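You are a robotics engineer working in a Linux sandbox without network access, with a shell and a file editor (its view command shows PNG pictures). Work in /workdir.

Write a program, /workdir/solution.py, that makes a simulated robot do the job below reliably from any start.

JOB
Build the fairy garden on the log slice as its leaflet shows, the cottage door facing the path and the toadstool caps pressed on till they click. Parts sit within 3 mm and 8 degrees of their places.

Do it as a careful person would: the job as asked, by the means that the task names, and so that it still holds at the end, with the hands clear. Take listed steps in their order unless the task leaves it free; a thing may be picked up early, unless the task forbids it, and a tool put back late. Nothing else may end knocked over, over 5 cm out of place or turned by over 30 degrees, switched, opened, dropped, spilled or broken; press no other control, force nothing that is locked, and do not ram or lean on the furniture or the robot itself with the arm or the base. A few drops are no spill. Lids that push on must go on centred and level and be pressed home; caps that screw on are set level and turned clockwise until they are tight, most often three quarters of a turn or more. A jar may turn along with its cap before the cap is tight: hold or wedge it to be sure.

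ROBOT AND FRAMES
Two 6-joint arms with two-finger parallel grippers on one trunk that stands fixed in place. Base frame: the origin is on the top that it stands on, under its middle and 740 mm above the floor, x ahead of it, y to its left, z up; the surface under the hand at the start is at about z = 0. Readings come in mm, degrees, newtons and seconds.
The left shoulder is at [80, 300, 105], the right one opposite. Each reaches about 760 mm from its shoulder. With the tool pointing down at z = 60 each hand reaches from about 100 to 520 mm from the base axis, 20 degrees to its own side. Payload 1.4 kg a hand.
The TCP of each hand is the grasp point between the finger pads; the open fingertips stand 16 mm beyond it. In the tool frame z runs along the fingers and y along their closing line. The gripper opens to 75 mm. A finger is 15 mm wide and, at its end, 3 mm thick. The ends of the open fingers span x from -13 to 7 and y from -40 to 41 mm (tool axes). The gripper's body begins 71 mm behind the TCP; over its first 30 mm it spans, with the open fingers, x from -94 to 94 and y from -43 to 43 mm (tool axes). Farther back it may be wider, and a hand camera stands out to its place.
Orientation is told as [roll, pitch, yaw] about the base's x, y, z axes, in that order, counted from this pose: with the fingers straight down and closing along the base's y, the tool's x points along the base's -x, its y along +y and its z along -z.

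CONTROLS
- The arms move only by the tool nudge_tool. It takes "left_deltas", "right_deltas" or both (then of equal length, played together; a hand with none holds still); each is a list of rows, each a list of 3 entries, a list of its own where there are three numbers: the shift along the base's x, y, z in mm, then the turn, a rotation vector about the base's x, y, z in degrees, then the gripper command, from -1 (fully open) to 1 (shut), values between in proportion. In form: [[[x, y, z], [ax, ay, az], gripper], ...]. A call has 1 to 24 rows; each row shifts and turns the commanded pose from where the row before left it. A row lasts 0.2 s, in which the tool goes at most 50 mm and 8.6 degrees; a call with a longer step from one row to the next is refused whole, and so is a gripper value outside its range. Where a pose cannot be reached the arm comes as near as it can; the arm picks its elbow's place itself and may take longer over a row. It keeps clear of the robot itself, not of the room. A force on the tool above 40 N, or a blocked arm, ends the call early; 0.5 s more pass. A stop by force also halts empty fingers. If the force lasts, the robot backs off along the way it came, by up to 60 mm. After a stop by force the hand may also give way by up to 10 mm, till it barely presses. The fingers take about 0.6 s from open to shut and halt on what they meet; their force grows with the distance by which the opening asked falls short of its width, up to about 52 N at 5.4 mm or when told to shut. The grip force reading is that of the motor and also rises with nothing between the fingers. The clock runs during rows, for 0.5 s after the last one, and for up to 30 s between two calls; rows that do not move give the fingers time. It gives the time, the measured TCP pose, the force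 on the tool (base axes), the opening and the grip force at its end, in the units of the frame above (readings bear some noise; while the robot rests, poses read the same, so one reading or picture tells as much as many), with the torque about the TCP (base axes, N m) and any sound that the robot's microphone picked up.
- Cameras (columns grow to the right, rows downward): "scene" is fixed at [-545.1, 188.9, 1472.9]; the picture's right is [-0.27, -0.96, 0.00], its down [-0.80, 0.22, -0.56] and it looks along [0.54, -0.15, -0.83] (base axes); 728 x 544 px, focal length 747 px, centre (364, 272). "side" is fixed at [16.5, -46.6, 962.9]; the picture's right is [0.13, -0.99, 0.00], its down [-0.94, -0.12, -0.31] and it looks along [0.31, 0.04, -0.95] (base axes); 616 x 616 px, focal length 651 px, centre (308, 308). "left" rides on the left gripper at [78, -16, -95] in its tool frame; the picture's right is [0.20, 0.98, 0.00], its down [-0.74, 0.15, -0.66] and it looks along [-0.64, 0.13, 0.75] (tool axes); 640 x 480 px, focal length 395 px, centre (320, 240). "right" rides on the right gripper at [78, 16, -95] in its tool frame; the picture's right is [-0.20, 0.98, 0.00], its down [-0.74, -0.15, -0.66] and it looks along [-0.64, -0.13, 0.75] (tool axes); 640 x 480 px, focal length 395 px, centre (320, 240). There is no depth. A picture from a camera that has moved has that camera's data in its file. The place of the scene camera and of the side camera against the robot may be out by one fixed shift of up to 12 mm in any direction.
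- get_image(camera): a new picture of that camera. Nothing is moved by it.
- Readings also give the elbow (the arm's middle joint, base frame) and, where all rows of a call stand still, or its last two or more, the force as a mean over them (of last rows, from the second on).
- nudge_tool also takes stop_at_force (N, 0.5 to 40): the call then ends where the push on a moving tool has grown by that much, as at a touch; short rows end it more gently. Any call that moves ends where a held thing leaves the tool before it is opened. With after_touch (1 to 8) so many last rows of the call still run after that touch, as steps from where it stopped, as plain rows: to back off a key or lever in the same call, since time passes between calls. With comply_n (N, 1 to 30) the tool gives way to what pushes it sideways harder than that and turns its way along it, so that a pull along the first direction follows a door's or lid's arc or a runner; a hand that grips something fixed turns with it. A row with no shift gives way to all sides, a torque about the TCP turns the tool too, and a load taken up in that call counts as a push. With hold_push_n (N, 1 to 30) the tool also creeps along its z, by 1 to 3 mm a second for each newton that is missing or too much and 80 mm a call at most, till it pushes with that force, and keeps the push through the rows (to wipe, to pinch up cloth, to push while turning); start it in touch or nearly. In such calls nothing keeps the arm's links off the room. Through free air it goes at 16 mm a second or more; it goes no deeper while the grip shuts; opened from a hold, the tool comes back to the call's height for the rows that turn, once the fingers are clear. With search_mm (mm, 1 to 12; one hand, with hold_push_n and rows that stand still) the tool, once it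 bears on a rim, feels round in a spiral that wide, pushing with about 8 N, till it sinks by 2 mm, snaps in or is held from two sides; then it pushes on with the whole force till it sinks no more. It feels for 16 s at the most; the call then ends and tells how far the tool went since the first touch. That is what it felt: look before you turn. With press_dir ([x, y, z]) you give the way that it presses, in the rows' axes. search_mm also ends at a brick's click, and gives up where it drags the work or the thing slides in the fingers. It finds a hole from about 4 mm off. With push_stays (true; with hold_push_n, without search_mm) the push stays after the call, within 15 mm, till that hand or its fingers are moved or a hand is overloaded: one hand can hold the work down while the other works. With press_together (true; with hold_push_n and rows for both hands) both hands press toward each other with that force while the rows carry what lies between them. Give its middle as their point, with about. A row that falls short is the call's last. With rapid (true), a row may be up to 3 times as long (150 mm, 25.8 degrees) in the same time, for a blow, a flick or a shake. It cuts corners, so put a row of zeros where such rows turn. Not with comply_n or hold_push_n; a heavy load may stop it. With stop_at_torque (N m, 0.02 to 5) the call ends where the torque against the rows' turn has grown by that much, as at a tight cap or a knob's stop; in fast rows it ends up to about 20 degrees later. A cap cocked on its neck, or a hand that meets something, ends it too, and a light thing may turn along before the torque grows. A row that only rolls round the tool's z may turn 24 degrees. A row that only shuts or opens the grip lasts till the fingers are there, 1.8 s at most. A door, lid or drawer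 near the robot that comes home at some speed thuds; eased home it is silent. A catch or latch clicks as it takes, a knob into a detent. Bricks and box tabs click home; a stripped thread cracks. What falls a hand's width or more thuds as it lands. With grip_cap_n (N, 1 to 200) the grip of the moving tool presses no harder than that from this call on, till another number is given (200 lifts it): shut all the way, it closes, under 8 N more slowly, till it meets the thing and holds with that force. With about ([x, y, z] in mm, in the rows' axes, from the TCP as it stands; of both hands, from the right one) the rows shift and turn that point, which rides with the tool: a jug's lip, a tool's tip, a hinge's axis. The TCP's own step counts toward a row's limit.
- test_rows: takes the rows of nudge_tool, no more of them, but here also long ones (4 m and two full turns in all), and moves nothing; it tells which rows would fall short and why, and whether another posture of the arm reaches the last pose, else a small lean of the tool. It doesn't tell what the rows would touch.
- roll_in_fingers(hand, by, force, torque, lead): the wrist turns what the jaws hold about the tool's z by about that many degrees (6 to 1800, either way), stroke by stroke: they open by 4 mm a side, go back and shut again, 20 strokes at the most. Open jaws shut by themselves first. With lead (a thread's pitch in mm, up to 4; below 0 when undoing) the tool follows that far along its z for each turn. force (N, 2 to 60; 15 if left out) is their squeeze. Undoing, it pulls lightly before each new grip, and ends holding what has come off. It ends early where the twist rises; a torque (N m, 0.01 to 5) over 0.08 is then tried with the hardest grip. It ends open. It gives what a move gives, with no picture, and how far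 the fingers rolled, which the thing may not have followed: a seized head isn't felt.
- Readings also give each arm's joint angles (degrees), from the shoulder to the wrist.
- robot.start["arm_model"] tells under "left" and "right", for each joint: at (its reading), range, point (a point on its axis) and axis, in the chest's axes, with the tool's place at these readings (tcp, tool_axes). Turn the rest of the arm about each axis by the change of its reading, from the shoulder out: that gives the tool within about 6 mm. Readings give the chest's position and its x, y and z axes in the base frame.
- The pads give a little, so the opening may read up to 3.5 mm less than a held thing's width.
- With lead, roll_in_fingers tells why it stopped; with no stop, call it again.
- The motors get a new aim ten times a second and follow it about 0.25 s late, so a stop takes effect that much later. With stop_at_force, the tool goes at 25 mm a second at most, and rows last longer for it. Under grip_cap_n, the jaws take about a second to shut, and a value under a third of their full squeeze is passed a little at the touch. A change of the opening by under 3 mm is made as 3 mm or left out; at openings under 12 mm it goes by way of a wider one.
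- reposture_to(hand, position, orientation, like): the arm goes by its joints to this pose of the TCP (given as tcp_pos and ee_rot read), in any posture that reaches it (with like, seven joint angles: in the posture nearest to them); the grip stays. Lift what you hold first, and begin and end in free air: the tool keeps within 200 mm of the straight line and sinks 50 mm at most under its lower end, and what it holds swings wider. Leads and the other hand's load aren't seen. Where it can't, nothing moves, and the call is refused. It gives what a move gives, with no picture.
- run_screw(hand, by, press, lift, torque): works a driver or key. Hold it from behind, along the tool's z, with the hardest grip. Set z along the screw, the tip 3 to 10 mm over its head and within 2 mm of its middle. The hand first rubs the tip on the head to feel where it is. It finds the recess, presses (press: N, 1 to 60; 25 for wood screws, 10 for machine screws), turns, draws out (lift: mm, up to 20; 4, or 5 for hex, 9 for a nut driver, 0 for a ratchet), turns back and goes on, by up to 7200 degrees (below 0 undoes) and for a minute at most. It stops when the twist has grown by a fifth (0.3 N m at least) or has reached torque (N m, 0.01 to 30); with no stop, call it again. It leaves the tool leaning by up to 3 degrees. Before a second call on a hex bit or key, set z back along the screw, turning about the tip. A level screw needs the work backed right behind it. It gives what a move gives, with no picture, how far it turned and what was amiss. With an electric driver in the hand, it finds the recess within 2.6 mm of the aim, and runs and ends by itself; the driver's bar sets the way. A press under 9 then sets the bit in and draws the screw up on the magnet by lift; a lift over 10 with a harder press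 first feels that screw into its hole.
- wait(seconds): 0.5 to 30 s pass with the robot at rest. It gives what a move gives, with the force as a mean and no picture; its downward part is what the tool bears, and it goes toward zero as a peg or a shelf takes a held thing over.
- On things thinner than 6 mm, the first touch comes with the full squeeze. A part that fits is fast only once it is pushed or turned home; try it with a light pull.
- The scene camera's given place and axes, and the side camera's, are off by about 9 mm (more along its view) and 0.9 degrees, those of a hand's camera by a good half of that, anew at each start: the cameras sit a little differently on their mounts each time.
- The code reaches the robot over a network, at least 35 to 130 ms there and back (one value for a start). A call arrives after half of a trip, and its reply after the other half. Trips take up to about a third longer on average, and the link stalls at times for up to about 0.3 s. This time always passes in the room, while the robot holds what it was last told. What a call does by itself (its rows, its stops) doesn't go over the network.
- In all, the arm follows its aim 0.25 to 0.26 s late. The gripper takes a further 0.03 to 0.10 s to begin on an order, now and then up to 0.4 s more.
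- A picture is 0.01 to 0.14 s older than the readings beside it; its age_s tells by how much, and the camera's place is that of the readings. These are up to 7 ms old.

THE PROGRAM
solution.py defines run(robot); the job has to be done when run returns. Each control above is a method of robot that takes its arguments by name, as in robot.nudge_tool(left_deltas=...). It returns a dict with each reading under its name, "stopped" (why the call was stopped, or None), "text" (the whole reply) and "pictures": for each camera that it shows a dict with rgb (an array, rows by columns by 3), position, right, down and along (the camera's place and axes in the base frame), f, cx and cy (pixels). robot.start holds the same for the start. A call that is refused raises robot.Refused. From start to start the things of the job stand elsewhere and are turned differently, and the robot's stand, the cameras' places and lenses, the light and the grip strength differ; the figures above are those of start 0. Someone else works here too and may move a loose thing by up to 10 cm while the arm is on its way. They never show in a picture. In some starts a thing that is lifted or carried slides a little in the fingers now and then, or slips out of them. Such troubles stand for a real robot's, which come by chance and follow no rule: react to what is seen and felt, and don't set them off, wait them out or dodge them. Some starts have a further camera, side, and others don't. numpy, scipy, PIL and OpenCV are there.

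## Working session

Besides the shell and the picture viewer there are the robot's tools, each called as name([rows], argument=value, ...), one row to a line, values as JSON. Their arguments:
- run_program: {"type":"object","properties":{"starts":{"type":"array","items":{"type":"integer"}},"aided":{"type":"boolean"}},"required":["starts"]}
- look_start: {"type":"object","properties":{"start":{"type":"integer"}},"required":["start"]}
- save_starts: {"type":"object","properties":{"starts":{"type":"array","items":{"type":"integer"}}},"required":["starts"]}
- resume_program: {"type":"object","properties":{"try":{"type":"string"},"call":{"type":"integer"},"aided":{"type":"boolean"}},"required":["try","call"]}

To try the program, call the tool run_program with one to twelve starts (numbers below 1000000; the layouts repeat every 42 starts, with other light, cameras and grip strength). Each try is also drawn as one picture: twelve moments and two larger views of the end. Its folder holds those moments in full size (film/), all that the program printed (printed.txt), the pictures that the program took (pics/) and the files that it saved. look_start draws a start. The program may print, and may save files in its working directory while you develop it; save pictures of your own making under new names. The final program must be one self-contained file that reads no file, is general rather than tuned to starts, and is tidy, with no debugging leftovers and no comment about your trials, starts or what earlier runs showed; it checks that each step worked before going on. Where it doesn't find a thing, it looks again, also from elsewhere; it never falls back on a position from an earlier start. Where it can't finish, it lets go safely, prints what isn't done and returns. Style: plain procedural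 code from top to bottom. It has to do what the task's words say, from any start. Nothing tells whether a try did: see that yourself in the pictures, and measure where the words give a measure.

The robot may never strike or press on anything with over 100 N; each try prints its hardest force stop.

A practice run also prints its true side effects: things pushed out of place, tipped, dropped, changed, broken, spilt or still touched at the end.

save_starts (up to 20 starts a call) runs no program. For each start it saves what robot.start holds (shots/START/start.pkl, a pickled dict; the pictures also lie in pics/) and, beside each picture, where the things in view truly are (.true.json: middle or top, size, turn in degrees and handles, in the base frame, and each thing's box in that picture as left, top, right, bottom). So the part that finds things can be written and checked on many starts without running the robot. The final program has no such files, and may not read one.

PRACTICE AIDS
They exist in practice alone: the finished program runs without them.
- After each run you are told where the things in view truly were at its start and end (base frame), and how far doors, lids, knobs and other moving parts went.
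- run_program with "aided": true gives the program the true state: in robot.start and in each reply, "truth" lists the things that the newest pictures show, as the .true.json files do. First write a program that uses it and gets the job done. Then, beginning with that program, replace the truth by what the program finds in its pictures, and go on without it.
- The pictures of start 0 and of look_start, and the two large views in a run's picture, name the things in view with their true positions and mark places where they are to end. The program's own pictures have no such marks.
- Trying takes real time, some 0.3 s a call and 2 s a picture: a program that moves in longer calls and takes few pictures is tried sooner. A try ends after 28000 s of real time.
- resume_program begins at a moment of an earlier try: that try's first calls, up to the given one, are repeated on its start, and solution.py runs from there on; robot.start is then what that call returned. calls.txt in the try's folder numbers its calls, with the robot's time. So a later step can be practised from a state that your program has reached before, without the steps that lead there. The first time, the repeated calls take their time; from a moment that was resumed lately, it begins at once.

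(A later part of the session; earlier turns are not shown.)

```bash
cd /workdir && cat src/p5.py
```

```text
# ---------------------------------------------------------------- views, and what they tell of the arms

GOOD_FIT = 0.25


def joints_now(job, hand):
    turn = Rotation.from_euler("xyz", job["reply"][hand + "_ee_rot"], degrees=True).as_rotvec(degrees=True)
    return solve_joints(hand, frame(turn, job["reply"][hand + "_tcp_pos"]) @ DOWN)


def opening_now(job, hand):
    return job["reply"][hand + "_grip_width"]


def tool_now(job, hand):
    return true_tool(hand, joints_now(job, hand), job["errors"][hand])


def view_of(rgb, focal):
    smooth = cv2.GaussianBlur(rgb, (0, 0), 0.6)
    centre = (np.array(rgb.shape[1::-1]) - 1) / 2
    return {"smooth": smooth, "bins": colour_bins(smooth), "focal": focal, "centre": centre}


def take_in(job, reply):
    """Keeps the robot's newest reply, counts the clicks that it has heard, and notices if the load is gone."""
    load = job["load"]
    before = tool_now(job, load["hand"])[:3, 3] if load else None
    job["reply"] = reply
    job["clicks"] += "snap" in reply["text"]
    if "heard" in reply["text"]: say("heard", reply["text"].split("heard")[1][:60])
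    if load and opening_now(job, load["hand"]) < 1.5:
        here = tool_now(job, load["hand"])[:3, 3]
        job["load"], job["focus"] = None, (here + unit(before - here) * min(length(before - here), 80)) * (1, 1, 0)
        raise Setback(f"the {load['kind']} slipped out of the fingers")


def take_view(job, hand):
    """A new picture from a hand's camera, once the arm has stopped swinging, with the camera's pose."""
    for _ in range(5):
        joints = joints_now(job, hand)
        take_in(job, job["robot"].wait(seconds=0.5))
        if abs(joints_now(job, hand) - joints).max() < 0.2:
            break
    picture = job["robot"].get_image(camera=hand)["pictures"][hand]
    joints = joints_now(job, hand)
    view = {**view_of(picture["rgb"], picture["f"]), "hand": hand, "joints": joints,
            "camera": true_camera(hand, joints, job["errors"][hand]), "opening": opening_now(job, hand),
            "other joints": joints_now(job, OTHER[hand])}
    job["views"].append(view)
    return view


def hide_robot(job, view):
    """Marks the pixels that show the robot or what it holds, and the picture's border, as hidden."""
    hand, other = view["hand"], OTHER[view["hand"]]
    mask = np.ones(view["bins"].shape, np.uint8)
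    mask[3:round(0.85 * len(mask)), 3:-3] = 0
    tool = inverse(true_mount(hand, job["errors"][hand]))
    paint(view, mask, [corners for _, corners in finger_pieces(view["opening"], 62)], tool)
    if job["load"] and job["load"]["hand"] == hand:
        paint(view, mask, SHAPES[job["load"]["kind"]]["pieces"], tool @ job["load"]["pose"])
    for centres, radii in (arm_balls(hand, view["joints"], job["errors"][hand], np.zeros((0, 4))),
                           arm_balls(other, view["other joints"], job["errors"][other], hand_balls(other, 75)),
                           (MAST_BALLS[:, :3], MAST_BALLS[:, 3])):
        for centre, radius in zip(carry(inverse(view["camera"]), centres), radii):
            if centre[2] > 2 * radius:
                pixel = project(view, centre).astype(int).tolist()
                cv2.circle(mask, pixel, int(radius * view["focal"] / centre[2]), 1, -1)
    view["bins"][mask > 0] = HIDDEN
    return view


def look(job, hand):
    return hide_robot(job, take_view(job, hand))


def find_mount(job, hand):
    """Finds how the camera sits on its hand, from the open fingers in the mean of its pictures."""
    views = [view for view in job["views"] if view["hand"] == hand]
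    view = view_of(np.uint8(np.mean([view["smooth"] for view in views], 0)), views[0]["focal"])
    view["bins"][round(0.8 * len(view["bins"])):] = HIDDEN
    pieces = finger_pieces(np.mean([view["opening"] for view in views]), 42)
    shape = solid([placed(piece, inverse(CAMERA_MOUNT[hand])) for piece in pieces])
    starts = [match_colours(view, shape, shifted(depth * Z), [], 20)[2] for depth in range(-15, 16, 5)]
    covariance = np.diag([0.3, 0.3, 0.3, 6, 6, 6]) ** 2
    fits = [fit_edges(view, shape, np.eye(4), [], np.eye(4), covariance, start, 8) for start in starts]
    fit = max(fits, key=lambda fit: fit["edges"])
    say("mount", hand, twist(inverse(fit["pose"])), fit["edges"], fit["count"])
    if fit["edges"] < 0.3:
        raise Setback("the " + hand + " fingers weren't found in their camera's pictures")
    job["errors"][hand][MOUNT] = job["usual errors"][hand][MOUNT] = twist(inverse(fit["pose"]))


def sighting_slopes(job, view, thing, pivot):
    """How a thing's pose in a view, about the pivot, depends on the arms' errors and the landmarks' places."""
    hand, errors = view["hand"], job["errors"][view["hand"]]
    if "slopes" not in view:
        cameras = np.array([true_camera(hand, view["joints"], errors + change) for change in 0.01 * np.eye(24)])
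        view["slopes"] = twist(inverse(true_camera(hand, view["joints"], errors)) @ cameras).T / 0.01
    slopes = np.zeros((6, 48 + 3 * len(job["landmarks"])))
    slopes[:, 24 * HANDS.index(hand):][:, :24] = -adjoint(inverse(pivot)) @ view["slopes"]
    slopes[2:5, 48 + 3 * thing["number"]:][:, :3] = np.eye(3)
    return slopes


def sighting_noise(pivot):
    """What the model of the arm leaves unexplained in a single view, in degrees and mm."""
    return np.repeat([0.2, 0.5 + 0.0015 * length(pivot[:3, 3])], 3)


def add_sighting(job, view, thing, fit):
    noise = sighting_noise(fit["pivot"])
    strengths, ways = np.linalg.eigh(fit["information"] * np.outer(noise, noise))
    strengths = np.maximum(strengths, 1e-6)
    weights = np.sqrt(strengths / (1 + strengths))
    root = weights[:, None] * ways.T / noise
    job["sightings"].append({
        "hand": view["hand"], "joints": view["joints"], "thing": thing, "root": root,
        "before": inverse(fit["pivot"]), "after": inverse(fit["pose"]) @ fit["pivot"],
        "offset": weights / strengths * (ways.T @ (fit["pull"] * noise)),
        "slopes": root @ sighting_slopes(job, view, thing, fit["pivot"])})
    adjust(job)


def misfits_of(job):
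    """How far each sighting is from what the arms' errors and the landmarks' places imply, in units of its noise."""
    misfits = np.zeros((len(job["sightings"]), 6))
    for hand in HANDS:
        rows = [row for row, sighting in enumerate(job["sightings"]) if sighting["hand"] == hand]
        if rows:
            joints, before, after, roots, offsets = (np.array([job["sightings"][row][key] for row in rows])
                                                     for key in ("joints", "before", "after", "root", "offset"))
            poses = np.array([job["sightings"][row]["thing"]["pose"] for row in rows])
            changes = twist(before @ inverse(true_camera(hand, joints, job["errors"][hand])) @ poses @ after)
            misfits[rows] = (roots @ changes[..., None])[..., 0] - offsets
    return misfits


def adjust(job):
    """Brings the arms' errors and the landmarks' places into line with all sightings."""
    count = len(job["landmarks"])
    stiffness = np.concatenate([ERROR_SPREAD] * 2 + [thing["doubt"] for thing in job["landmarks"]]) ** -2.0
    slopes = np.zeros((6 * len(job["sightings"]), len(stiffness)))
    for row, sighting in enumerate(job["sightings"]):
        slopes[6 * row:6 * row + 6, :sighting["slopes"].shape[1]] = sighting["slopes"]
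    for _ in range(4):
        misfits = misfits_of(job)
        weighted = slopes.T * np.repeat(1 / (1 + (misfits ** 2).sum(1) / 12), 6)
        job["covariance"] = np.linalg.inv(weighted @ slopes + np.diag(stiffness))
        strayed = np.append([job["errors"][hand] - job["usual errors"][hand] for hand in HANDS], np.zeros(3 * count))
        step = -job["covariance"] @ (weighted @ misfits.ravel() + stiffness * strayed)
        for hand, change in zip(HANDS, step[:48].reshape(2, -1)):
            job["errors"][hand] += change
        turns, shifts = np.split(step[48:].reshape(-1, 3), [1], 1)
        middles = np.reshape([middle_of(thing) for thing in job["landmarks"]], (-1, 3))
        for thing, move in zip(job["landmarks"], frame(turns * Z, middles + shifts @ [X, Y]) @ shifted(-middles)):
            thing["pose"] = move @ thing["pose"]
        if abs(slopes @ step).max(initial=0) < 1:
            break
    for hand in HANDS:
        views = [view for view in job["views"] if view["hand"] == hand]
        joints = np.reshape([view["joints"] for view in views], (-1, 6))
        for view, camera in zip(views, true_camera(hand, joints, job["errors"][hand])):
            view["camera"] = camera


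# ---------------------------------------------------------------- things

def middle_of(thing):
    return carry(thing["pose"], [SHAPES[thing["kind"]]["middle"]])[0]


def things_of(job, kind):
    return [thing for thing in job["things"] if thing["kind"] == kind]


def place_on(thing, x, y, z, turn):
    return thing["pose"] @ frame(turn * Z, (x, y, z))


def add_thing(job, kind, pose, doubt):
    """Enters a thing at rest, doubt mm from this pose. It remains a landmark also after it has left its place."""
    thing = {"kind": kind, "pose": pose, "number": len(job["landmarks"]), "doubt": (5, doubt, doubt)}
    job["landmarks"].append(thing)
    job["things"].append(thing)
    adjust(job)
    return thing


def forget(job, thing):
    job["things"] = [other for other in job["things"] if other is not thing]


def scene_for(job, view, thing):
    """The other things that lie near the line of sight to this one, in the camera's frame."""
    shape, back, scene = SHAPES[thing["kind"]], inverse(view["camera"]), []
    way = unit(middle_of(thing) - view["camera"][:3, 3])
    for other in job["things"]:
        aside = length(np.cross(way, middle_of(other) - view["camera"][:3, 3]))
        if other is not thing and aside < shape["radius"] + SHAPES[other["kind"]]["radius"]:
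            scene.append((SHAPES[other["kind"]], back @ other["pose"]))
    return scene


def view_worth(view, kind, pose):
    """How well a view would show such a thing: the share of it that is in the picture, and less from afar."""
    points = carry(inverse(view["camera"]) @ pose, SHAPES[kind]["skin"][::10])
    if points[:, 2].min() < 30:
        return 0
    return np.mean(bins_at(view, project(view, points)) != HIDDEN) ** 2 * 300 / points[:, 2].mean()


def best_views(job, kind, pose, count):
    worth = np.array([view_worth(view, kind, pose) for view in job["views"]])
    return [job["views"][index] for index in np.argsort(-worth)[:count] if worth[index] > 0.12]


def measure(view, kind, pose, others, pivot, covariance):
    """Fits a kind's shape near its expected pose. The fit's quality is high where edges and colours both agree."""
    shape = SHAPES[kind]
    spreads = np.sqrt(np.diag(covariance))
    start = match_colours(view, shape, pose, others, 2 + 3 * spreads[3:].max())[2]
    slack = (1 + np.radians(spreads[:3].max()) * shape["radius"]) * view["focal"] / pivot[2, 3]
    fit = fit_edges(view, shape, pose, others, pivot, covariance, start, np.clip(1.5 * slack, 3, 9))
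    score, share, _ = match_colours(view, shape, fit["pose"], others, 0.01)
    return {**fit, "share": share, "quality": fit["edges"] * score / (share + 0.02)}


def sight(job, view, thing):
    """Measures a thing at rest in a view, as far around its expected pose as that is in doubt."""
    back = inverse(view["camera"])
    pivot = back @ shifted(middle_of(thing))
    slopes = sighting_slopes(job, view, thing, pivot)
    covariance = slopes @ job["covariance"] @ slopes.T + np.diag(2 * sighting_noise(pivot)) ** 2
    return measure(view, thing["kind"], back @ thing["pose"], scene_for(job, view, thing), pivot, covariance)


def borne_out(fit):
    """Whether a fit shows a known thing to be there still. In deep shade its edges alone have to do."""
    return fit["count"] >= 10 and (fit["quality"] > GOOD_FIT or fit["edges"] > 0.55 and fit["quality"] > 0.08)


def mean_quality(fits):
    return sum(fit["quality"] * fit["share"] for fit in fits) / (sum(fit["share"] for fit in fits) + 0.15)


# ---------------------------------------------------------------- finding things

CELL = 5
MAP_X, MAP_Y = np.arange(-250, 900, CELL), np.arange(-850, 851, CELL)
CELLS = grid(MAP_X, MAP_Y, [0])


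def bins_of(view, points):
    """The colour bins that a view has for points in the base frame."""
    return bins_at(view, project(view, carry(inverse(view["camera"]), points)))


def covered_by(view, things):
    mask = np.zeros(view["bins"].shape, np.uint8)
    for thing in things:
        paint(view, mask, SHAPES[thing["kind"]]["pieces"], inverse(view["camera"]) @ thing["pose"])
    return mask


def ground_levels(job):
    """For each cell of the map, the height that a loose thing would rest on."""
    levels = np.zeros(len(CELLS))
    for thing in job["things"]:
        if thing["kind"] in TOPS:
            outline = SHAPES[thing["kind"]]["faces"][0]
            local = carry(inverse(thing["pose"]), CELLS + Z)
            levels[(local @ outline[:, :3].T + outline[:, 3] < 0).all(1)] = TOPS[thing["kind"]]
    return levels


def likely_spots(job, kind, count):
    """The places where the kind's colour stands out most in a patch of its size, apart from known things."""
    shape, colour = SHAPES[kind], COLOUR_NAMES.index(KINDS[kind][0])
    ground = CELLS + np.outer(ground_levels(job), Z)
    known = [thing for thing in job["things"] if kind in TOPS or thing["kind"] not in TOPS]
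    bins = np.array([bins_of({**view, "bins": np.where(covered_by(view, known), HIDDEN, view["bins"])},
                             ground + min(shape["middle"][2] + 5, 36) * Z) for view in job["views"]])
    seen = bins != HIDDEN
    share = np.float32((LIKENESS[bins, colour] + seen).sum(0) / (2 * seen.sum(0) + 1)).reshape(len(MAP_X), -1)
    size = np.sqrt(np.ptp(shape["corners"][:, :2], axis=0).prod()) / 3 / CELL
    blobs = cv2.GaussianBlur(share, (0, 0), size) - cv2.GaussianBlur(share, (0, 0), 2.5 * size)
    peaks = np.flatnonzero((blobs >= cv2.dilate(blobs, np.ones((2 * int(size) + 5,) * 2))) & (blobs > 0.04))
    return ground[peaks[np.argsort(-blobs.ravel()[peaks])][:count]]


def rest_poses(kind, spot, step):
    """The ways in which such a thing may rest with its middle over a spot on a level surface."""
    shape, (_, period, rests) = SHAPES[kind], KINDS[kind]
    poses = []
    for rest in rests:
        turns = np.arange(0, period if rest in (UPRIGHT, UPSIDE_DOWN) else 360, step)
        foot = (*carry(frame(rest), [shape["middle"]])[0, :2], carry(frame(rest), shape["corners"])[:, 2].min())
        poses.extend(shifted(spot) @ turned(Z, turns) @ frame(rest, np.negative(foot)))
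    return poses


def level_to(view, matched, pose):
    """The pose moved level so that the camera sees it where it was matched."""
    eye, target = view["camera"][:3, 3], (view["camera"] @ matched)[:3, 3]
    return shifted(eye + (target - eye) * (pose[2, 3] - eye[2]) / (target[2] - eye[2]) - pose[:3, 3]) @ pose


def upright_bonus(pose):
    return 0.06 * (pose[2, 2] > 0.99)


def rank_poses(job, kind, poses, reach):
    """The best score and the poses that the colours bear out best: all are tried in one view, a few in others too."""
    totals, shares = np.zeros(len(poses)), np.full(len(poses), 0.1)
    chosen, poses = range(len(poses)), list(poses)
    for number, view in enumerate(best_views(job, kind, poses[0], 4)):
        others = scene_for(job, view, {"kind": kind, "pose": poses[0]})
        for index in chosen:
            pose = inverse(view["camera"]) @ poses[index]
            score, share, matched = match_colours(view, SHAPES[kind], pose, others, reach)
            totals[index] += score
            shares[index] += share
            if number == 0:
                poses[index] = level_to(view, matched, poses[index])
        chosen = sorted(chosen, key=lambda index: -totals[index] / shares[index] - upright_bonus(poses[index]))[:12]
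    return totals[chosen[0]] / shares[chosen[0]], [poses[index] for index in chosen]


def choose_pose(job, kind, poses):
    """Lets the edges decide between the first few poses that differ clearly."""
    distinct = []
    for pose in poses:
        if all(length(twist(inverse(other) @ pose)[:3]) > 40 for other in distinct):
            distinct.append(pose)
    if len(distinct) == 1 or kind == "slice":
        return distinct[0]
    views, marks = best_views(job, kind, poses[0], 3), []
    for pose in distinct[:5]:
        thing, covariance = {"kind": kind, "pose": pose}, np.diag([0.3, 0.3, 6, 3, 3, 0.7]) ** 2
        marks.append(upright_bonus(pose) + mean_quality([
            measure(view, kind, inverse(view["camera"]) @ pose, scene_for(job, view, thing),
                    inverse(view["camera"]) @ shifted(middle_of(thing)), covariance) for view in views]))
    say("choose", np.array(marks), [twist(p)[:3].round().tolist() for p in distinct[:5]])
    return distinct[np.argmax(marks)]


def confirm(job, kind, pose):
    """Enters a thing near this pose if its shape fits in the views that should show it, two at the least.

    Gives how well it fits."""
    known = {key: list(job[key]) for key in ("landmarks", "things", "sightings")}
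    thing, fits = add_thing(job, kind, pose, 15), []
    for view in best_views(job, kind, pose, 8):
        fits.append(sight(job, view, thing))
        if fits[-1]["quality"] > GOOD_FIT and fits[-1]["share"] > 0.35:
            add_sighting(job, view, thing, fits[-1])
    say("confirm", kind, middle_of(thing), mean_quality(fits), np.array([f["quality"] for f in fits]))
    if mean_quality(fits) < GOOD_FIT - 0.02 or len(job["sightings"]) < len(known["sightings"]) + 2:
        job.update(known)
        adjust(job)
    return mean_quality(fits)


def vacant(job, kind, pose):
    """Whether such a thing could be here without running into the mast or a known thing."""
    middle = middle_of({"kind": kind, "pose": pose})
    inner = (middle + carry(pose, SHAPES[kind]["skin"][::10])) / 2
    for thing in job["things"]:
        faces = SHAPES[thing["kind"]]["faces"]
        heights = faces[..., :3] @ carry(inverse(thing["pose"]), inner).T + faces[..., 3:]
        if (heights < 0).all(1).any(0).mean() > 0.3 or length(middle - middle_of(thing)) < 10:
            return False
    return length(middle[:2]) > 60


def lacking(job, kind):
    return COUNTS[kind] - len(things_of(job, kind)) - bool(job["load"] and job["load"]["kind"] == kind)


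def identify(job, kind, groups, reach):
    """Tries groups of poses, one group to a place, and enters the things of the kind that turn out to be there.

    Gives the promise and the pose of each place that is worth a closer look."""
    ranked = sorted((rank_poses(job, kind, poses, reach) for poses in groups), key=lambda pair: -pair[0])
    say(kind, [(round(float(s), 2), *p[0][:2, 3].round().tolist()) for s, p in ranked])
    leads = []
    for score, poses in ranked:
        if score > 0.2 and lacking(job, kind) and vacant(job, kind, poses[0]):
            quality = confirm(job, kind, choose_pose(job, kind, poses)) if score > 0.35 else 0.1
            leads.append((score + 2 * quality, poses[0]))
    return leads


def search(job, kind):
    """Looks in the present views for the things of a kind that are lacking, first in the holes that take them.

    Gives the points where there are signs of one still, the most promising first."""
    leads = []
    if lacking(job, kind):
        sockets = [[place_on(thing, *socket)] for thing in job["things"]
                   for socket in SOCKETS.get(thing["kind"], {}).get(kind, [])]
        leads += identify(job, kind, sockets, 5)
    if lacking(job, kind):
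        spots = likely_spots(job, kind, lacking(job, kind) + 5)
        groups = [rest_poses(kind, spot, 6 if kind in TOPS else 15) for spot in spots]
        leads += identify(job, kind, groups, max(18, 0.42 * SHAPES[kind]["radius"]))
    return [middle_of({"kind": kind, "pose": pose}) for _, pose in sorted(leads, key=lambda lead: -lead[0])
            if lacking(job, kind) and vacant(job, kind, pose)]


def leaflet_heights(job, cells, standing):
    """How high the cells can be taken where the leaflet, the nearest broad thing, leans away from the slice."""
    _, labels, sizes, _ = cv2.connectedComponentsWithStats(np.uint8(standing))
    offsets = (cells - middle_of(things_of(job, "slice")[0]))[..., :2]
    broad = offsets[standing & (sizes[labels, cv2.CC_STAT_AREA] > 300)]
    nearest = length(broad).min(initial=1e3)
    depths = offsets @ unit(broad[length(broad) < nearest + 15].sum(0)) - nearest
    return np.where((length(offsets) < nearest + 150) & (depths > -10), 50 + depths / 0.3, np.inf)


def map_clutter(job):
    """Points on all else that stands about: columns as high as they hide the bare table from every view."""
    cells = CELLS.reshape(len(MAP_X), -1, 3)[::2, ::2]
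    views = []
    for view in job["views"]:
        bare = np.uint8(cv2.blur(LIKENESS[view["bins"], COLOUR_NAMES.index("table")], (5, 5)) > 0.3)
        bare |= cv2.dilate(covered_by(view, job["things"]), np.ones((9, 9))) & (view["bins"] != HIDDEN)
        bare = cv2.morphologyEx(bare, cv2.MORPH_OPEN, np.ones((7, 7)))
        views.append({**view, "bins": np.where(view["bins"] == HIDDEN, HIDDEN, bare)})
    bins = np.array([bins_of(view, cells) for view in views])
    job["bare cells"] = cells[cv2.erode(np.uint8((bins == 1).any(0)), np.ones((9, 9))) > 0]
    from_feet = np.min([length(cells - SHOULDER[hand] * (1, 1, 0)) for hand in HANDS], 0)
    standing, layers = (bins == 0).any(0) & (from_feet > 130) & (length(cells) > 80), []
    limits = np.minimum(270 + np.maximum(from_feet - 330, 0), leaflet_heights(job, cells, standing))
    for height in range(5, 500, 10):
        standing &= height < limits
        standing[standing] = np.all([bins_of(view, cells[standing] + height * Z) != 1 for view in views], 0)
        layers.append(standing.copy())
    layers = np.array(layers)
    level, row, column = np.nonzero(layers & ~binary_erosion(layers, border_value=1))
    job["clutter"] = cells[row, column] + np.outer(5 + 10 * level, Z)
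```

```bash
cd /workdir && cat src/p6.py
```

```text
# ---------------------------------------------------------------- moving

PARK = np.array([-20, -35, 95, 80, 90, 0.0])
JOINT_LEVERS = np.array([7, 7, 6, 4.5, 3.5, 2])
FOOT_ZONES = ((54, 116, 57), (57, 57, 140))
SPHERE = np.unique(unit(grid(*[(-3, -1, 1, 3)] * 3)).round(6), axis=0)


def nudge(job, hand, steps):
    """Plays steps of the tool, each a turn and a shift in the base's axes."""
    grip = float(np.clip(1 - job["asked opening"][hand] / 37.5, -1, 1))
    rows = [[step[3:].tolist(), step[:3].tolist(), grip] for step in np.asarray(steps, float)]
    try:
        reply = job["robot"].nudge_tool(**{hand + "_deltas": rows})
    except job["robot"].Refused as refusal:
        raise Setback(f"a move was refused: {refusal}")
    take_in(job, reply)
    if reply["stopped"] or any("out of reach" in key for key in reply):
        raise Setback(f"a move of the {hand} hand ended early: {reply['stopped'] or 'out of reach'}")


def set_opening(job, hand, opening):
    job["asked opening"][hand] = opening
    nudge(job, hand, np.zeros((4, 6)))


def steps_through(hand, joints):
    tools = read_tool(hand, joints)
    return np.c_[twist(tools[1:] @ inverse(tools[:-1]))[:, :3], np.diff(tools[:, :3, 3], axis=0)]


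def eased(rows):
    """The shares of a way that are covered after each row, starting and ending gently."""
    return (1 - np.cos(np.linspace(0, np.pi, int(rows) + 3))) / 2


def glide(job, hand, goal):
    """Moves along a straight line of the joints."""
    start = joints_now(job, hand)
    steps = steps_through(hand, np.linspace(start, goal, 31))
    rows = 48 * max(length(steps[:, :3]).max() / 8.2, length(steps[:, 3:]).max() / 45)
    legs = int(rows / 22) + 1
    for leg in range(legs):
        nudge(job, hand, steps_through(hand, start + np.outer((leg + eased(rows / legs)) / legs, goal - start)))


def move_tool(job, hand, tool):
    """Moves the tool slowly along a short, straight line."""
    goal = joints_for(hand, tool, job["errors"][hand])
    if joint_room(goal) < 0:
        raise Setback(f"a pose is out of the {hand} arm's reach")
    step = steps_through(hand, np.array([joints_now(job, hand), goal]))[0]
    nudge(job, hand, np.outer(np.diff(eased(length(step * (3, 3, 3, 1, 1, 1)) / 7)), step))


def shell_of(balls):
    return (balls[:, None, :3] + balls[:, None, 3:] * SPHERE).reshape(-1, 3)


def obstacles_for(job, but=None):
    """A tree of points on everything that stands on the table."""
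    skins = [carry(thing["pose"], SHAPES[thing["kind"]]["skin"]) for thing in job["things"] if thing is not but]
    return cKDTree(np.concatenate([shell_of(MAST_BALLS[:9]), job["clutter"], *skins]), balanced_tree=False)


@functools.cache
def rest_of_robot(hand):
    """A tree of points on the mast and on the other arm, parked."""
    centres, radii = arm_balls(OTHER[hand], PARK, NO_ERRORS, hand_balls(OTHER[hand], 75)[::2])
    return cKDTree(shell_of(np.concatenate([np.c_[centres, radii][:-2], MAST_BALLS])))


def gaps_to(tree, centres, radii):
    """How far balls stay from the points of a tree, up to 45 mm."""
    gaps = np.empty(centres.shape[:-1])
    for chosen in (radii < 15, radii >= 15):
        gaps[..., chosen] = tree.query(centres[..., chosen, :], distance_upper_bound=45 + radii[chosen].max(initial=0))[0]
    return np.minimum(gaps - radii, 45)


def gaps_to_robot(hand, joints, in_hand):
    """How far the arm's balls stay from where the robot, going by its readings, won't let them go."""
    centres, radii = arm_balls(hand, joints, NO_ERRORS, in_hand)
    count = len(in_hand)
    radii[:count] -= 6 * (in_hand[:, 0] > 60)
    gaps = gaps_to(rest_of_robot(hand), centres, radii)
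    x, y, z = np.moveaxis(abs(centres[..., :count, :]) - SHOULDER["left"] * (0, 1, 0), -1, 0)
    zones = [np.maximum(np.hypot(centres[..., :count, 0] - SHOULDER["left"][0], y * depth / width) - depth, z - top)
             for depth, width, top in FOOT_ZONES]
    upper_arm = (length(centres[..., :count, None, :] - centres[..., None, -9:-3, :]) - radii[-9:-3]).min(-1)
    gaps[..., :count] = np.minimum(gaps[..., :count], np.min([upper_arm, *zones], 0) - radii[:count])
    return gaps


def gaps_to_things(job, hand, joints, in_hand, obstacles):
    """The arm's balls, and how far each surely stays from the table and the obstacles."""
    centres, radii = arm_balls(hand, joints, job["errors"][hand], in_hand)
    doubts = np.append(0.03 * np.hypot(in_hand[:, 0], in_hand[:, 2] - FINGERTIP), np.full(len(radii) - len(in_hand), 8))
    return centres, radii, np.minimum(centres[..., 2] + 2 - radii, gaps_to(obstacles, centres, radii)) - doubts


def gaps_of(job, hand, joints, in_hand, obstacles):
    """The centres of the arm's balls, and how far each stays from everything."""
    centres, _, gaps = gaps_to_things(job, hand, joints, in_hand, obstacles)
    return centres[..., :-3, :], np.minimum(gaps, gaps_to_robot(hand, joints, in_hand))[..., :-3]


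def balls_in_hand(job, hand):
    """The balls of the hand as it is now, with those of its load."""
    balls = hand_balls(hand, opening_now(job, hand))
    if job["load"] and job["load"]["hand"] == hand:
        skin = SHAPES[job["load"]["kind"]]["skin"]
        points = carry(job["load"]["pose"], skin[::len(skin) // 40])
        balls = np.concatenate([balls, np.c_[points, np.full(len(points), 4)]])
    return balls


def robot_allows(job, hand, path):
    """Asks the robot whether it can follow this path of the joints without meeting itself."""
    count = 24 // (len(path) - 1)
    joints = [path[:1]] + [np.linspace(first, second, count + 1)[1:] for first, second in zip(path, path[1:])]
    rows = [[step[3:].tolist(), step[:3].tolist(), -1] for step in steps_through(hand, np.concatenate(joints))]
    try:
        text = job["robot"].test_rows(**{hand + "_deltas": rows})["text"]
    except job["robot"].Refused:
        return False
    if "fall short" in text: say("veto", hand, path, text)
    return "fall short" not in text


def way_points(job, hand, ends):
    """Postures that a path may pass through: the two ends, raised and folded versions of them, and mixtures."""
    raised = solve_joints(hand, shifted(np.outer((25, 55, 100), Z))[:, None] @ read_tool(hand, ends)).reshape(-1, 6)
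    folded = np.where([0, 1, 1, 1, 1, 0], PARK, ends)
    stops = np.concatenate([ends, raised, np.linspace(ends, folded, 5)[1:].reshape(-1, 6)])
    stops = stops[np.append([True, True], joint_room(stops[2:]) > 3)]
    pairs = stops[job["random"].integers(len(stops), size=(2, 60))]
    mixed = pairs[0] + job["random"].random((60, 6)) * (pairs[1] - pairs[0]) + job["random"].normal(0, 6, (60, 6))
    return np.concatenate([stops, mixed[joint_room(mixed) > 3]])


def find_path(job, hand, goal, clearance):
    """The shortest path through way points that keeps so many mm clear, or at least gains room from its ends on."""
    obstacles, in_hand = obstacles_for(job), balls_in_hand(job, hand)
    stops = way_points(job, hand, np.array([joints_now(job, hand), goal]))
    end_centres, end_gaps = gaps_of(job, hand, stops[:2], in_hand, obstacles)

    def free(joints):
        centres, gaps = gaps_of(job, hand, joints, in_hand, obstacles)
        needed = (end_gaps[:, None] - 2 + clearance / 130 * length(centres - end_centres[:, None])).min(0)
        floor = min(end_centres[..., 2].min() - 3, 80)
        return (gaps > np.minimum(needed, clearance)).all(1) & (centres[..., 2].min(1) > floor)

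    @functools.cache
    def leg_free(first, second):
        line = np.linspace(stops[first], stops[second], int(spans[first, second] / 12) + 4)
        return free(line[2::4]).all() and free(line).all()

    stops = stops[free(stops)]
    spans = length((stops[:, None] - stops) * JOINT_LEVERS)
    costs = spans + 250
    for _ in range(200):
        before = dijkstra(costs, indices=0, return_predecessors=True)[1]
        route = [1]
        while route[0] > 0:
            route.insert(0, before[route[0]])
        if route[0] < 0:
            return None
        legs = list(zip(route, route[1:]))
        blocked = next((leg for leg in legs if not leg_free(*leg)), None) or next(
            (leg for count, leg in enumerate(legs, 2) if not robot_allows(job, hand, stops[route[:count]])), None)
        if not blocked:
            return stops[route[1:]]
        costs[blocked] = costs[blocked[::-1]] = np.inf
    return None


def travel(job, hand, goal):
    """Takes an arm round all obstacles to a posture, after parking the other arm."""
    for arm, posture in ((OTHER[hand], PARK), (hand, goal)):
        if abs(joints_now(job, arm) - posture).max() > (8 if arm != hand else 0.5):
            paths = (find_path(job, arm, posture, clearance) for clearance in (20, 14, 9, 5))
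            path = next((path for path in paths if path is not None), None)
            if path is None:
                raise Setback(f"the {arm} arm found no free way")
            say("travel", arm, path.round())
            for stop in path:
                glide(job, arm, stop)


def look_at(job, hands, point, distance, side=Z):
    """Takes a view of a point from a new posture, at about this distance and from about this side, if it can."""
    angles = job["random"].uniform((-180, -40, -45), (180, 40, 45), (1500, 3)).T
    ranges = distance * job["random"].uniform(0.85, 1.25, 1500)
    spots = carry(CAMERA_MOUNT["left"], np.outer(ranges, (0, -0.28, 0.96))) * (1, 0, 1)
    tools = frame(np.outer(angles[0], Z), point) @ turned(X, angles[1]) @ turned(Y, angles[2]) @ DOWN @ shifted(-spots)
    options, obstacles = [], obstacles_for(job)
    for hand in hands:
        joints = joints_for(hand, tools, job["errors"][hand])
        able = joint_room(joints) > 6
        joints, eyes = joints[able], (tools[able] @ CAMERA_MOUNT[hand])[:, :3, 3]
        earlier = np.array([PARK] + [view["joints"] for view in job["views"] if view["hand"] == hand])
        costs = angle_between(eyes - point, side) / 25 + length((joints - joints_now(job, hand)) * JOINT_LEVERS) / 500
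        costs += 4 * np.exp(-length((joints[:, None] - earlier) * JOINT_LEVERS).min(1) / 200)
        order = np.argsort(costs)[:150]
        gaps = gaps_of(job, hand, joints[order], balls_in_hand(job, hand), obstacles)[1].min(1)
        sight_lines = point + unit(eyes[order] - point) * np.linspace(60, 0.8 * distance, 8)[:, None, None]
        costs[order] += 3 * (obstacles.query(sight_lines, distance_upper_bound=12)[0] < 12).any(0)
        options += [(costs[index], hand, joints[index]) for index in order[gaps > 21]]
    if options:
        _, hand, joints = min(options, key=lambda option: option[0])
        travel(job, hand, joints)
        look(job, hand)


# ---------------------------------------------------------------- choosing grasps

# The grips of each kind: height on its axis, turn of the closing line, width, how far the fingertips go beyond that
# point, and the cost of a grip that is less sure.
GRIPS = {"cottage": [(height, turn * Z, width, bite, cost) for turn, width in ((0, 44), (90, 50), (180, 44), (270, 50))
                     for height, bite, cost in ((49, 12, 0), (54, 3, 1.5))],
         "roof": [(23, 0 * Z, 54.6, 12, 0), (12, 90 * Z, 66.8, 3, 1), (29, 0 * Z, 54.6, 3, 1.5)],
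         "pot": [(28, 0 * Z, 16.5, 12, 0), (31, 0 * Z, 17, 3, 1.5)],
         "stem": [(30, 0 * Z, 16, 12, 0), (35, 0 * Z, 15, 3, 1.5), (18, 0 * Z, 16.5, 12, 2),
                  (23.5, 90 * X, 47, 12, 2), (23.5, -90 * X, 47, 12, 2)],
         "cap": [(6.5, 0 * Z, 32, 4.5, 0)], "lantern": [(68, 0 * Z, 15.5, 12, 0)],
         "fence": [(33, 90 * Z, 52, 12, 0), (36, 0 * Z, 6.8, 12, 0)],
         "arch": [(53, 90 * Z, 52, 12, 0), (76, 0 * Z, 10, 7, 0)]}
FINGERTIP = 16
HOVER = 42


def turns_of(kind, pose):
    """The poses in which a thing looks the same as in this one."""
    return pose @ turned(Z, np.arange(0, 360, KINDS[kind][1]))


def best_tool(job, hand, tools, opening, obstacles, slack=0):
    """The best of these tool poses to come down to and to leave upward again, after its cost."""
    tools = tools[(tools[:, 2, 2] < -0.35) & (abs(tools[:, 2, 1]) < (0.45 if opening else 1))]
    joints = joints_for(hand, shifted(np.outer((0, 14, HOVER), Z))[:, None] @ tools, job["errors"][hand])
    room = joint_room(joints).min(0)
    able = (room > 2) & (np.ptp(joints, axis=0).max(1) < 35)
    if not able.any():
        return np.inf, None
    tools, joints, in_hand = tools[able], joints[:, able], hand_balls(hand, opening)
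    _, radii, gaps = gaps_to_things(job, hand, joints, in_hand, obstacles)
    gaps, radii = gaps.min(0)[:, :-3], radii[:-3].clip(max=25)
    own_gaps = gaps_to_robot(hand, joints, in_hand)[..., :-3].min((0, 2))
    costs = np.exp(1 - gaps / (0.7 + radii / 6)) @ radii / 12 + 5 * np.exp(-own_gaps / 5)
    costs += 2 * np.exp(-room[able] / 8) + (tools[:, 2, 1] / (0.3 if opening else 0.6)) ** 2
    costs[(gaps.min(1) < -slack) | (own_gaps < -4 - slack)] = np.inf
    sight_lines = carry(tools, np.linspace((3, 0, 16), CAMERA_MOUNT[hand][:3, 3], 12))
    costs += 2 * (obstacles.query(sight_lines[:, 2:], distance_upper_bound=6)[0] < 6).any(1)
    for shunned in job["shunned"][hand]:
        costs += 5 * np.exp(-length(joints[0] - shunned) / 20)
    return costs.min(), tools[costs.argmin()]


def holds_for(kind, poses):
    """Tool poses in a thing's frame that come from above at all these poses of it, the cheapest first.

    In a tight spot the fingers may meet a thing askew; it then rights itself between them as they shut."""
    holds = []
    for height, turn, width, deepest, doubt in GRIPS[kind]:
        grip = frame(turn, height * Z)
        leaning = grip @ turned(Y, np.arange(-180, 180, 3.0) if turn[0] == 0 else [0]) @ DOWN
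        costs, bites = np.full(len(leaning), 1.0 * doubt), np.full(len(leaning), 1.0 * deepest)
        for pose in poses:
            tools = turns_of(kind, pose)[:, None] @ leaning
            tools = tools[tools[..., 2, 2].argmin(0), range(len(leaning))]
            leans = np.degrees(np.arctan2(-tools[:, 2, 0], -tools[:, 2, 2]))
            costs += np.where((abs(leans) < 67) & (abs(tools[:, 2, 1]) < 0.2), ((leans - 7) / 35) ** 2, np.inf)
            above = tools[:, 2, 3] - carry(pose, SHAPES[kind]["corners"])[:, 2].min()
            bites = np.minimum(bites, (above - 0.8 - 7 * abs(tools[:, 2, 0])) / np.maximum(-tools[:, 2, 2], 0.1))
        for skew in (0, -11, 11, -22, 22) if kind in ("cottage", "pot", "stem") and turn[0] == 0 else (0,):
            holds += [{"cost": cost + (deepest - bite) / 8 + abs(skew) ** 0.3, "width": width,
                       "hold": hold @ shifted((bite - FINGERTIP) * Z), "skew": grip @ turned(X, skew) @ inverse(grip),
                       "opening": min(width + 8 + deepest / 2 + abs(skew) / 7, 75)}
                      for cost, bite, hold in list(zip(costs, bites, leaning))[::2 if skew else 1] if cost < np.inf]
    return sorted(holds, key=lambda hold: hold["cost"])


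def plan_grasp(job, thing, start, goal, known, ceiling=np.inf):
    """The cheapest grasp with which one hand could take a thing from start to goal; none unless under the ceiling."""
    kind, best, obstacles = thing["kind"], {"cost": ceiling}, obstacles_for(job, thing)
    for hold in holds_for(kind, (start, goal)):
        for hand in HANDS:
            cost, tools = hold["cost"], []
            for pose, tool in ((start, hold["skew"] @ hold["hold"]), (goal, hold["hold"])):
                if cost < best["cost"] - 0.3:
                    key = hand, (pose @ tool).tobytes(), hold["opening"]
                    if key not in known:
                        known[key] = best_tool(job, hand, turns_of(kind, pose) @ tool, hold["opening"], obstacles)
                    cost, tools = cost + known[key][0], tools + [known[key][1]]
            if len(tools) == 2 and cost < best["cost"]:
                best = {**hold, "cost": cost, "hand": hand, "tool": tools[0], "goal": goal}
    return best


def free_spots(job, thing, goal, count):
    """Bare places on the table with room around them, handy for the arms that are nearest to the thing and goal."""
    cells = job["bare cells"]
    room = obstacles_for(job, thing).query(cells + 20 * Z, distance_upper_bound=130)[0]
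    costs = np.where(room > 55, job["random"].normal(0, 15, len(cells)) - 2 * np.minimum(room, 130), np.inf)
    for pose in (thing["pose"], goal):
        shoulder = min(SHOULDER.values(), key=lambda shoulder: length(shoulder - pose[:3, 3]))
        costs += np.maximum(abs(length((cells - shoulder)[:, :2]) - 330), 50)
    for _ in range(count):
        spot = cells[costs.argmin()]
        costs[length(cells - spot) < 110] = np.inf
        yield spot


def stops_for(job, thing, goal):
    """Poses in which a thing can be set down to be gripped anew: on the table, or in a free slot of its holder."""
    kind, start = thing["kind"], thing["pose"]
    slots = [place_on(holder, *slot) for holder in things_of(job, "fence holder")
             for slot in SOCKETS["fence holder"].get(kind, [])]
    stops = [slot for slot in slots if vacant(job, kind, slot)]
    for spot in free_spots(job, thing, goal, 3):
        rests = rest_poses(kind, spot, 45)
        stops += [rest for rest in rests if rest[2, 2] > 0.99 and start[2, 2] > -0.5] or rests
        stops += [rest for rest in rests if start[2, 2] < 0.9 and abs(rest[2, 2]) < 0.2
                  and abs(rest[2, :3] @ start[2, :3]) > 0.9]
    return stops


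def plan_move(job, thing, goal):
    """A grasp that takes a thing to the goal or, where that is awkward, to a stop from which it goes better."""
    known = {}
    best = plan_grasp(job, thing, thing["pose"], goal, known)
    total = best["cost"] - 3
    for stop in stops_for(job, thing, goal) if total > 1.5 else []:
        second = plan_grasp(job, thing, stop, goal, known, total - 1)
        if "hand" in second:
            first = plan_grasp(job, thing, thing["pose"], stop, known, total - second["cost"])
            if "hand" in first:
                best, total = first, first["cost"] + second["cost"] - 1
    return best


def tools_behind(thing, heading, height):
    """Poses of the shut fingers at all leans, with their tips at this height and just short of a thing."""
    leans, turns, backs = grid(range(-20, 65, 4), (90, -90), range(10, 70, 2)).T
    tips = frame(np.outer(leans, Y), height * Z - np.outer(backs, X)) @ turned(Z, turns) @ DOWN
    tools = frame(heading * Z, middle_of(thing) * (1, 1, 0)) @ tips @ shifted(-FINGERTIP * Z)
    tools, finger = tools.reshape(-1, 30, 4, 4), hand_balls("left", 0)[:2 * len(FINGER_BALLS)]
    skin = cKDTree(carry(thing["pose"], SHAPES[thing["kind"]]["skin"]))
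    clear = gaps_to(skin, carry(tools, finger[:, :3]), finger[:, 3]).min(-1) > 6 - height / 2.5
    return tools[range(len(tools)), clear.argmax(1)][clear.any(1)]


def plan_shove(job, thing):
    """A hand, a pose of its shut fingers behind a thing and a stroke that pushes the thing to a handier place.

    Far out, the fingers lie too flat to get down behind it, and they rake it in by its top."""
    middle, obstacles = middle_of(thing) * (1, 1, 0), obstacles_for(job, thing)
    skin, options = carry(thing["pose"], SHAPES[thing["kind"]]["skin"][::5]), []
    for heading, way, share in grid(range(0, 360, 6), (40, 80), (0.3, 0.55, 0.8)):
        stroke = way * turned(Z, heading)[:3, 0] - 5 * (share - 0.3) * Z
        gaps = obstacles.query(skin + np.linspace(0 * stroke, stroke, 9)[:, None], distance_upper_bound=50)[0].min(1)
        if gaps.min() >= min(gaps[0] - 1, 10) and length(job["bare cells"] - middle - stroke).min() < 30:
            costs = {hand: abs(length((middle + stroke - SHOULDER[hand])[:2]) - 330) / 4 for hand in HANDS}
            hand, height = min(costs, key=costs.get), max(4, share * min(skin[:, 2].max(), 19))
            options.append((costs[hand] - min(gaps[-1], 50) / 10 + 10 * share, hand, heading, height, stroke))
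    best, plan = np.inf, None
    for cost, hand, heading, height, stroke in sorted(options, key=lambda option: option[0])[:150]:
        tools = tools_behind(thing, heading, height) if cost < best else []
        effort, tool = best_tool(job, hand, tools, 0, obstacles) if len(tools) else (np.inf, None)
        for part in (0.5, 1) if cost + effort < best else ():
            effort += best_tool(job, hand, shifted([part * stroke]) @ tool, 0, obstacles)[0]
        if cost + effort < best:
            best, plan = cost + effort, (hand, tool, stroke)
    if not plan:
        raise Setback(f"the {thing['kind']} can neither be gripped nor pushed where it is")
    return plan
```

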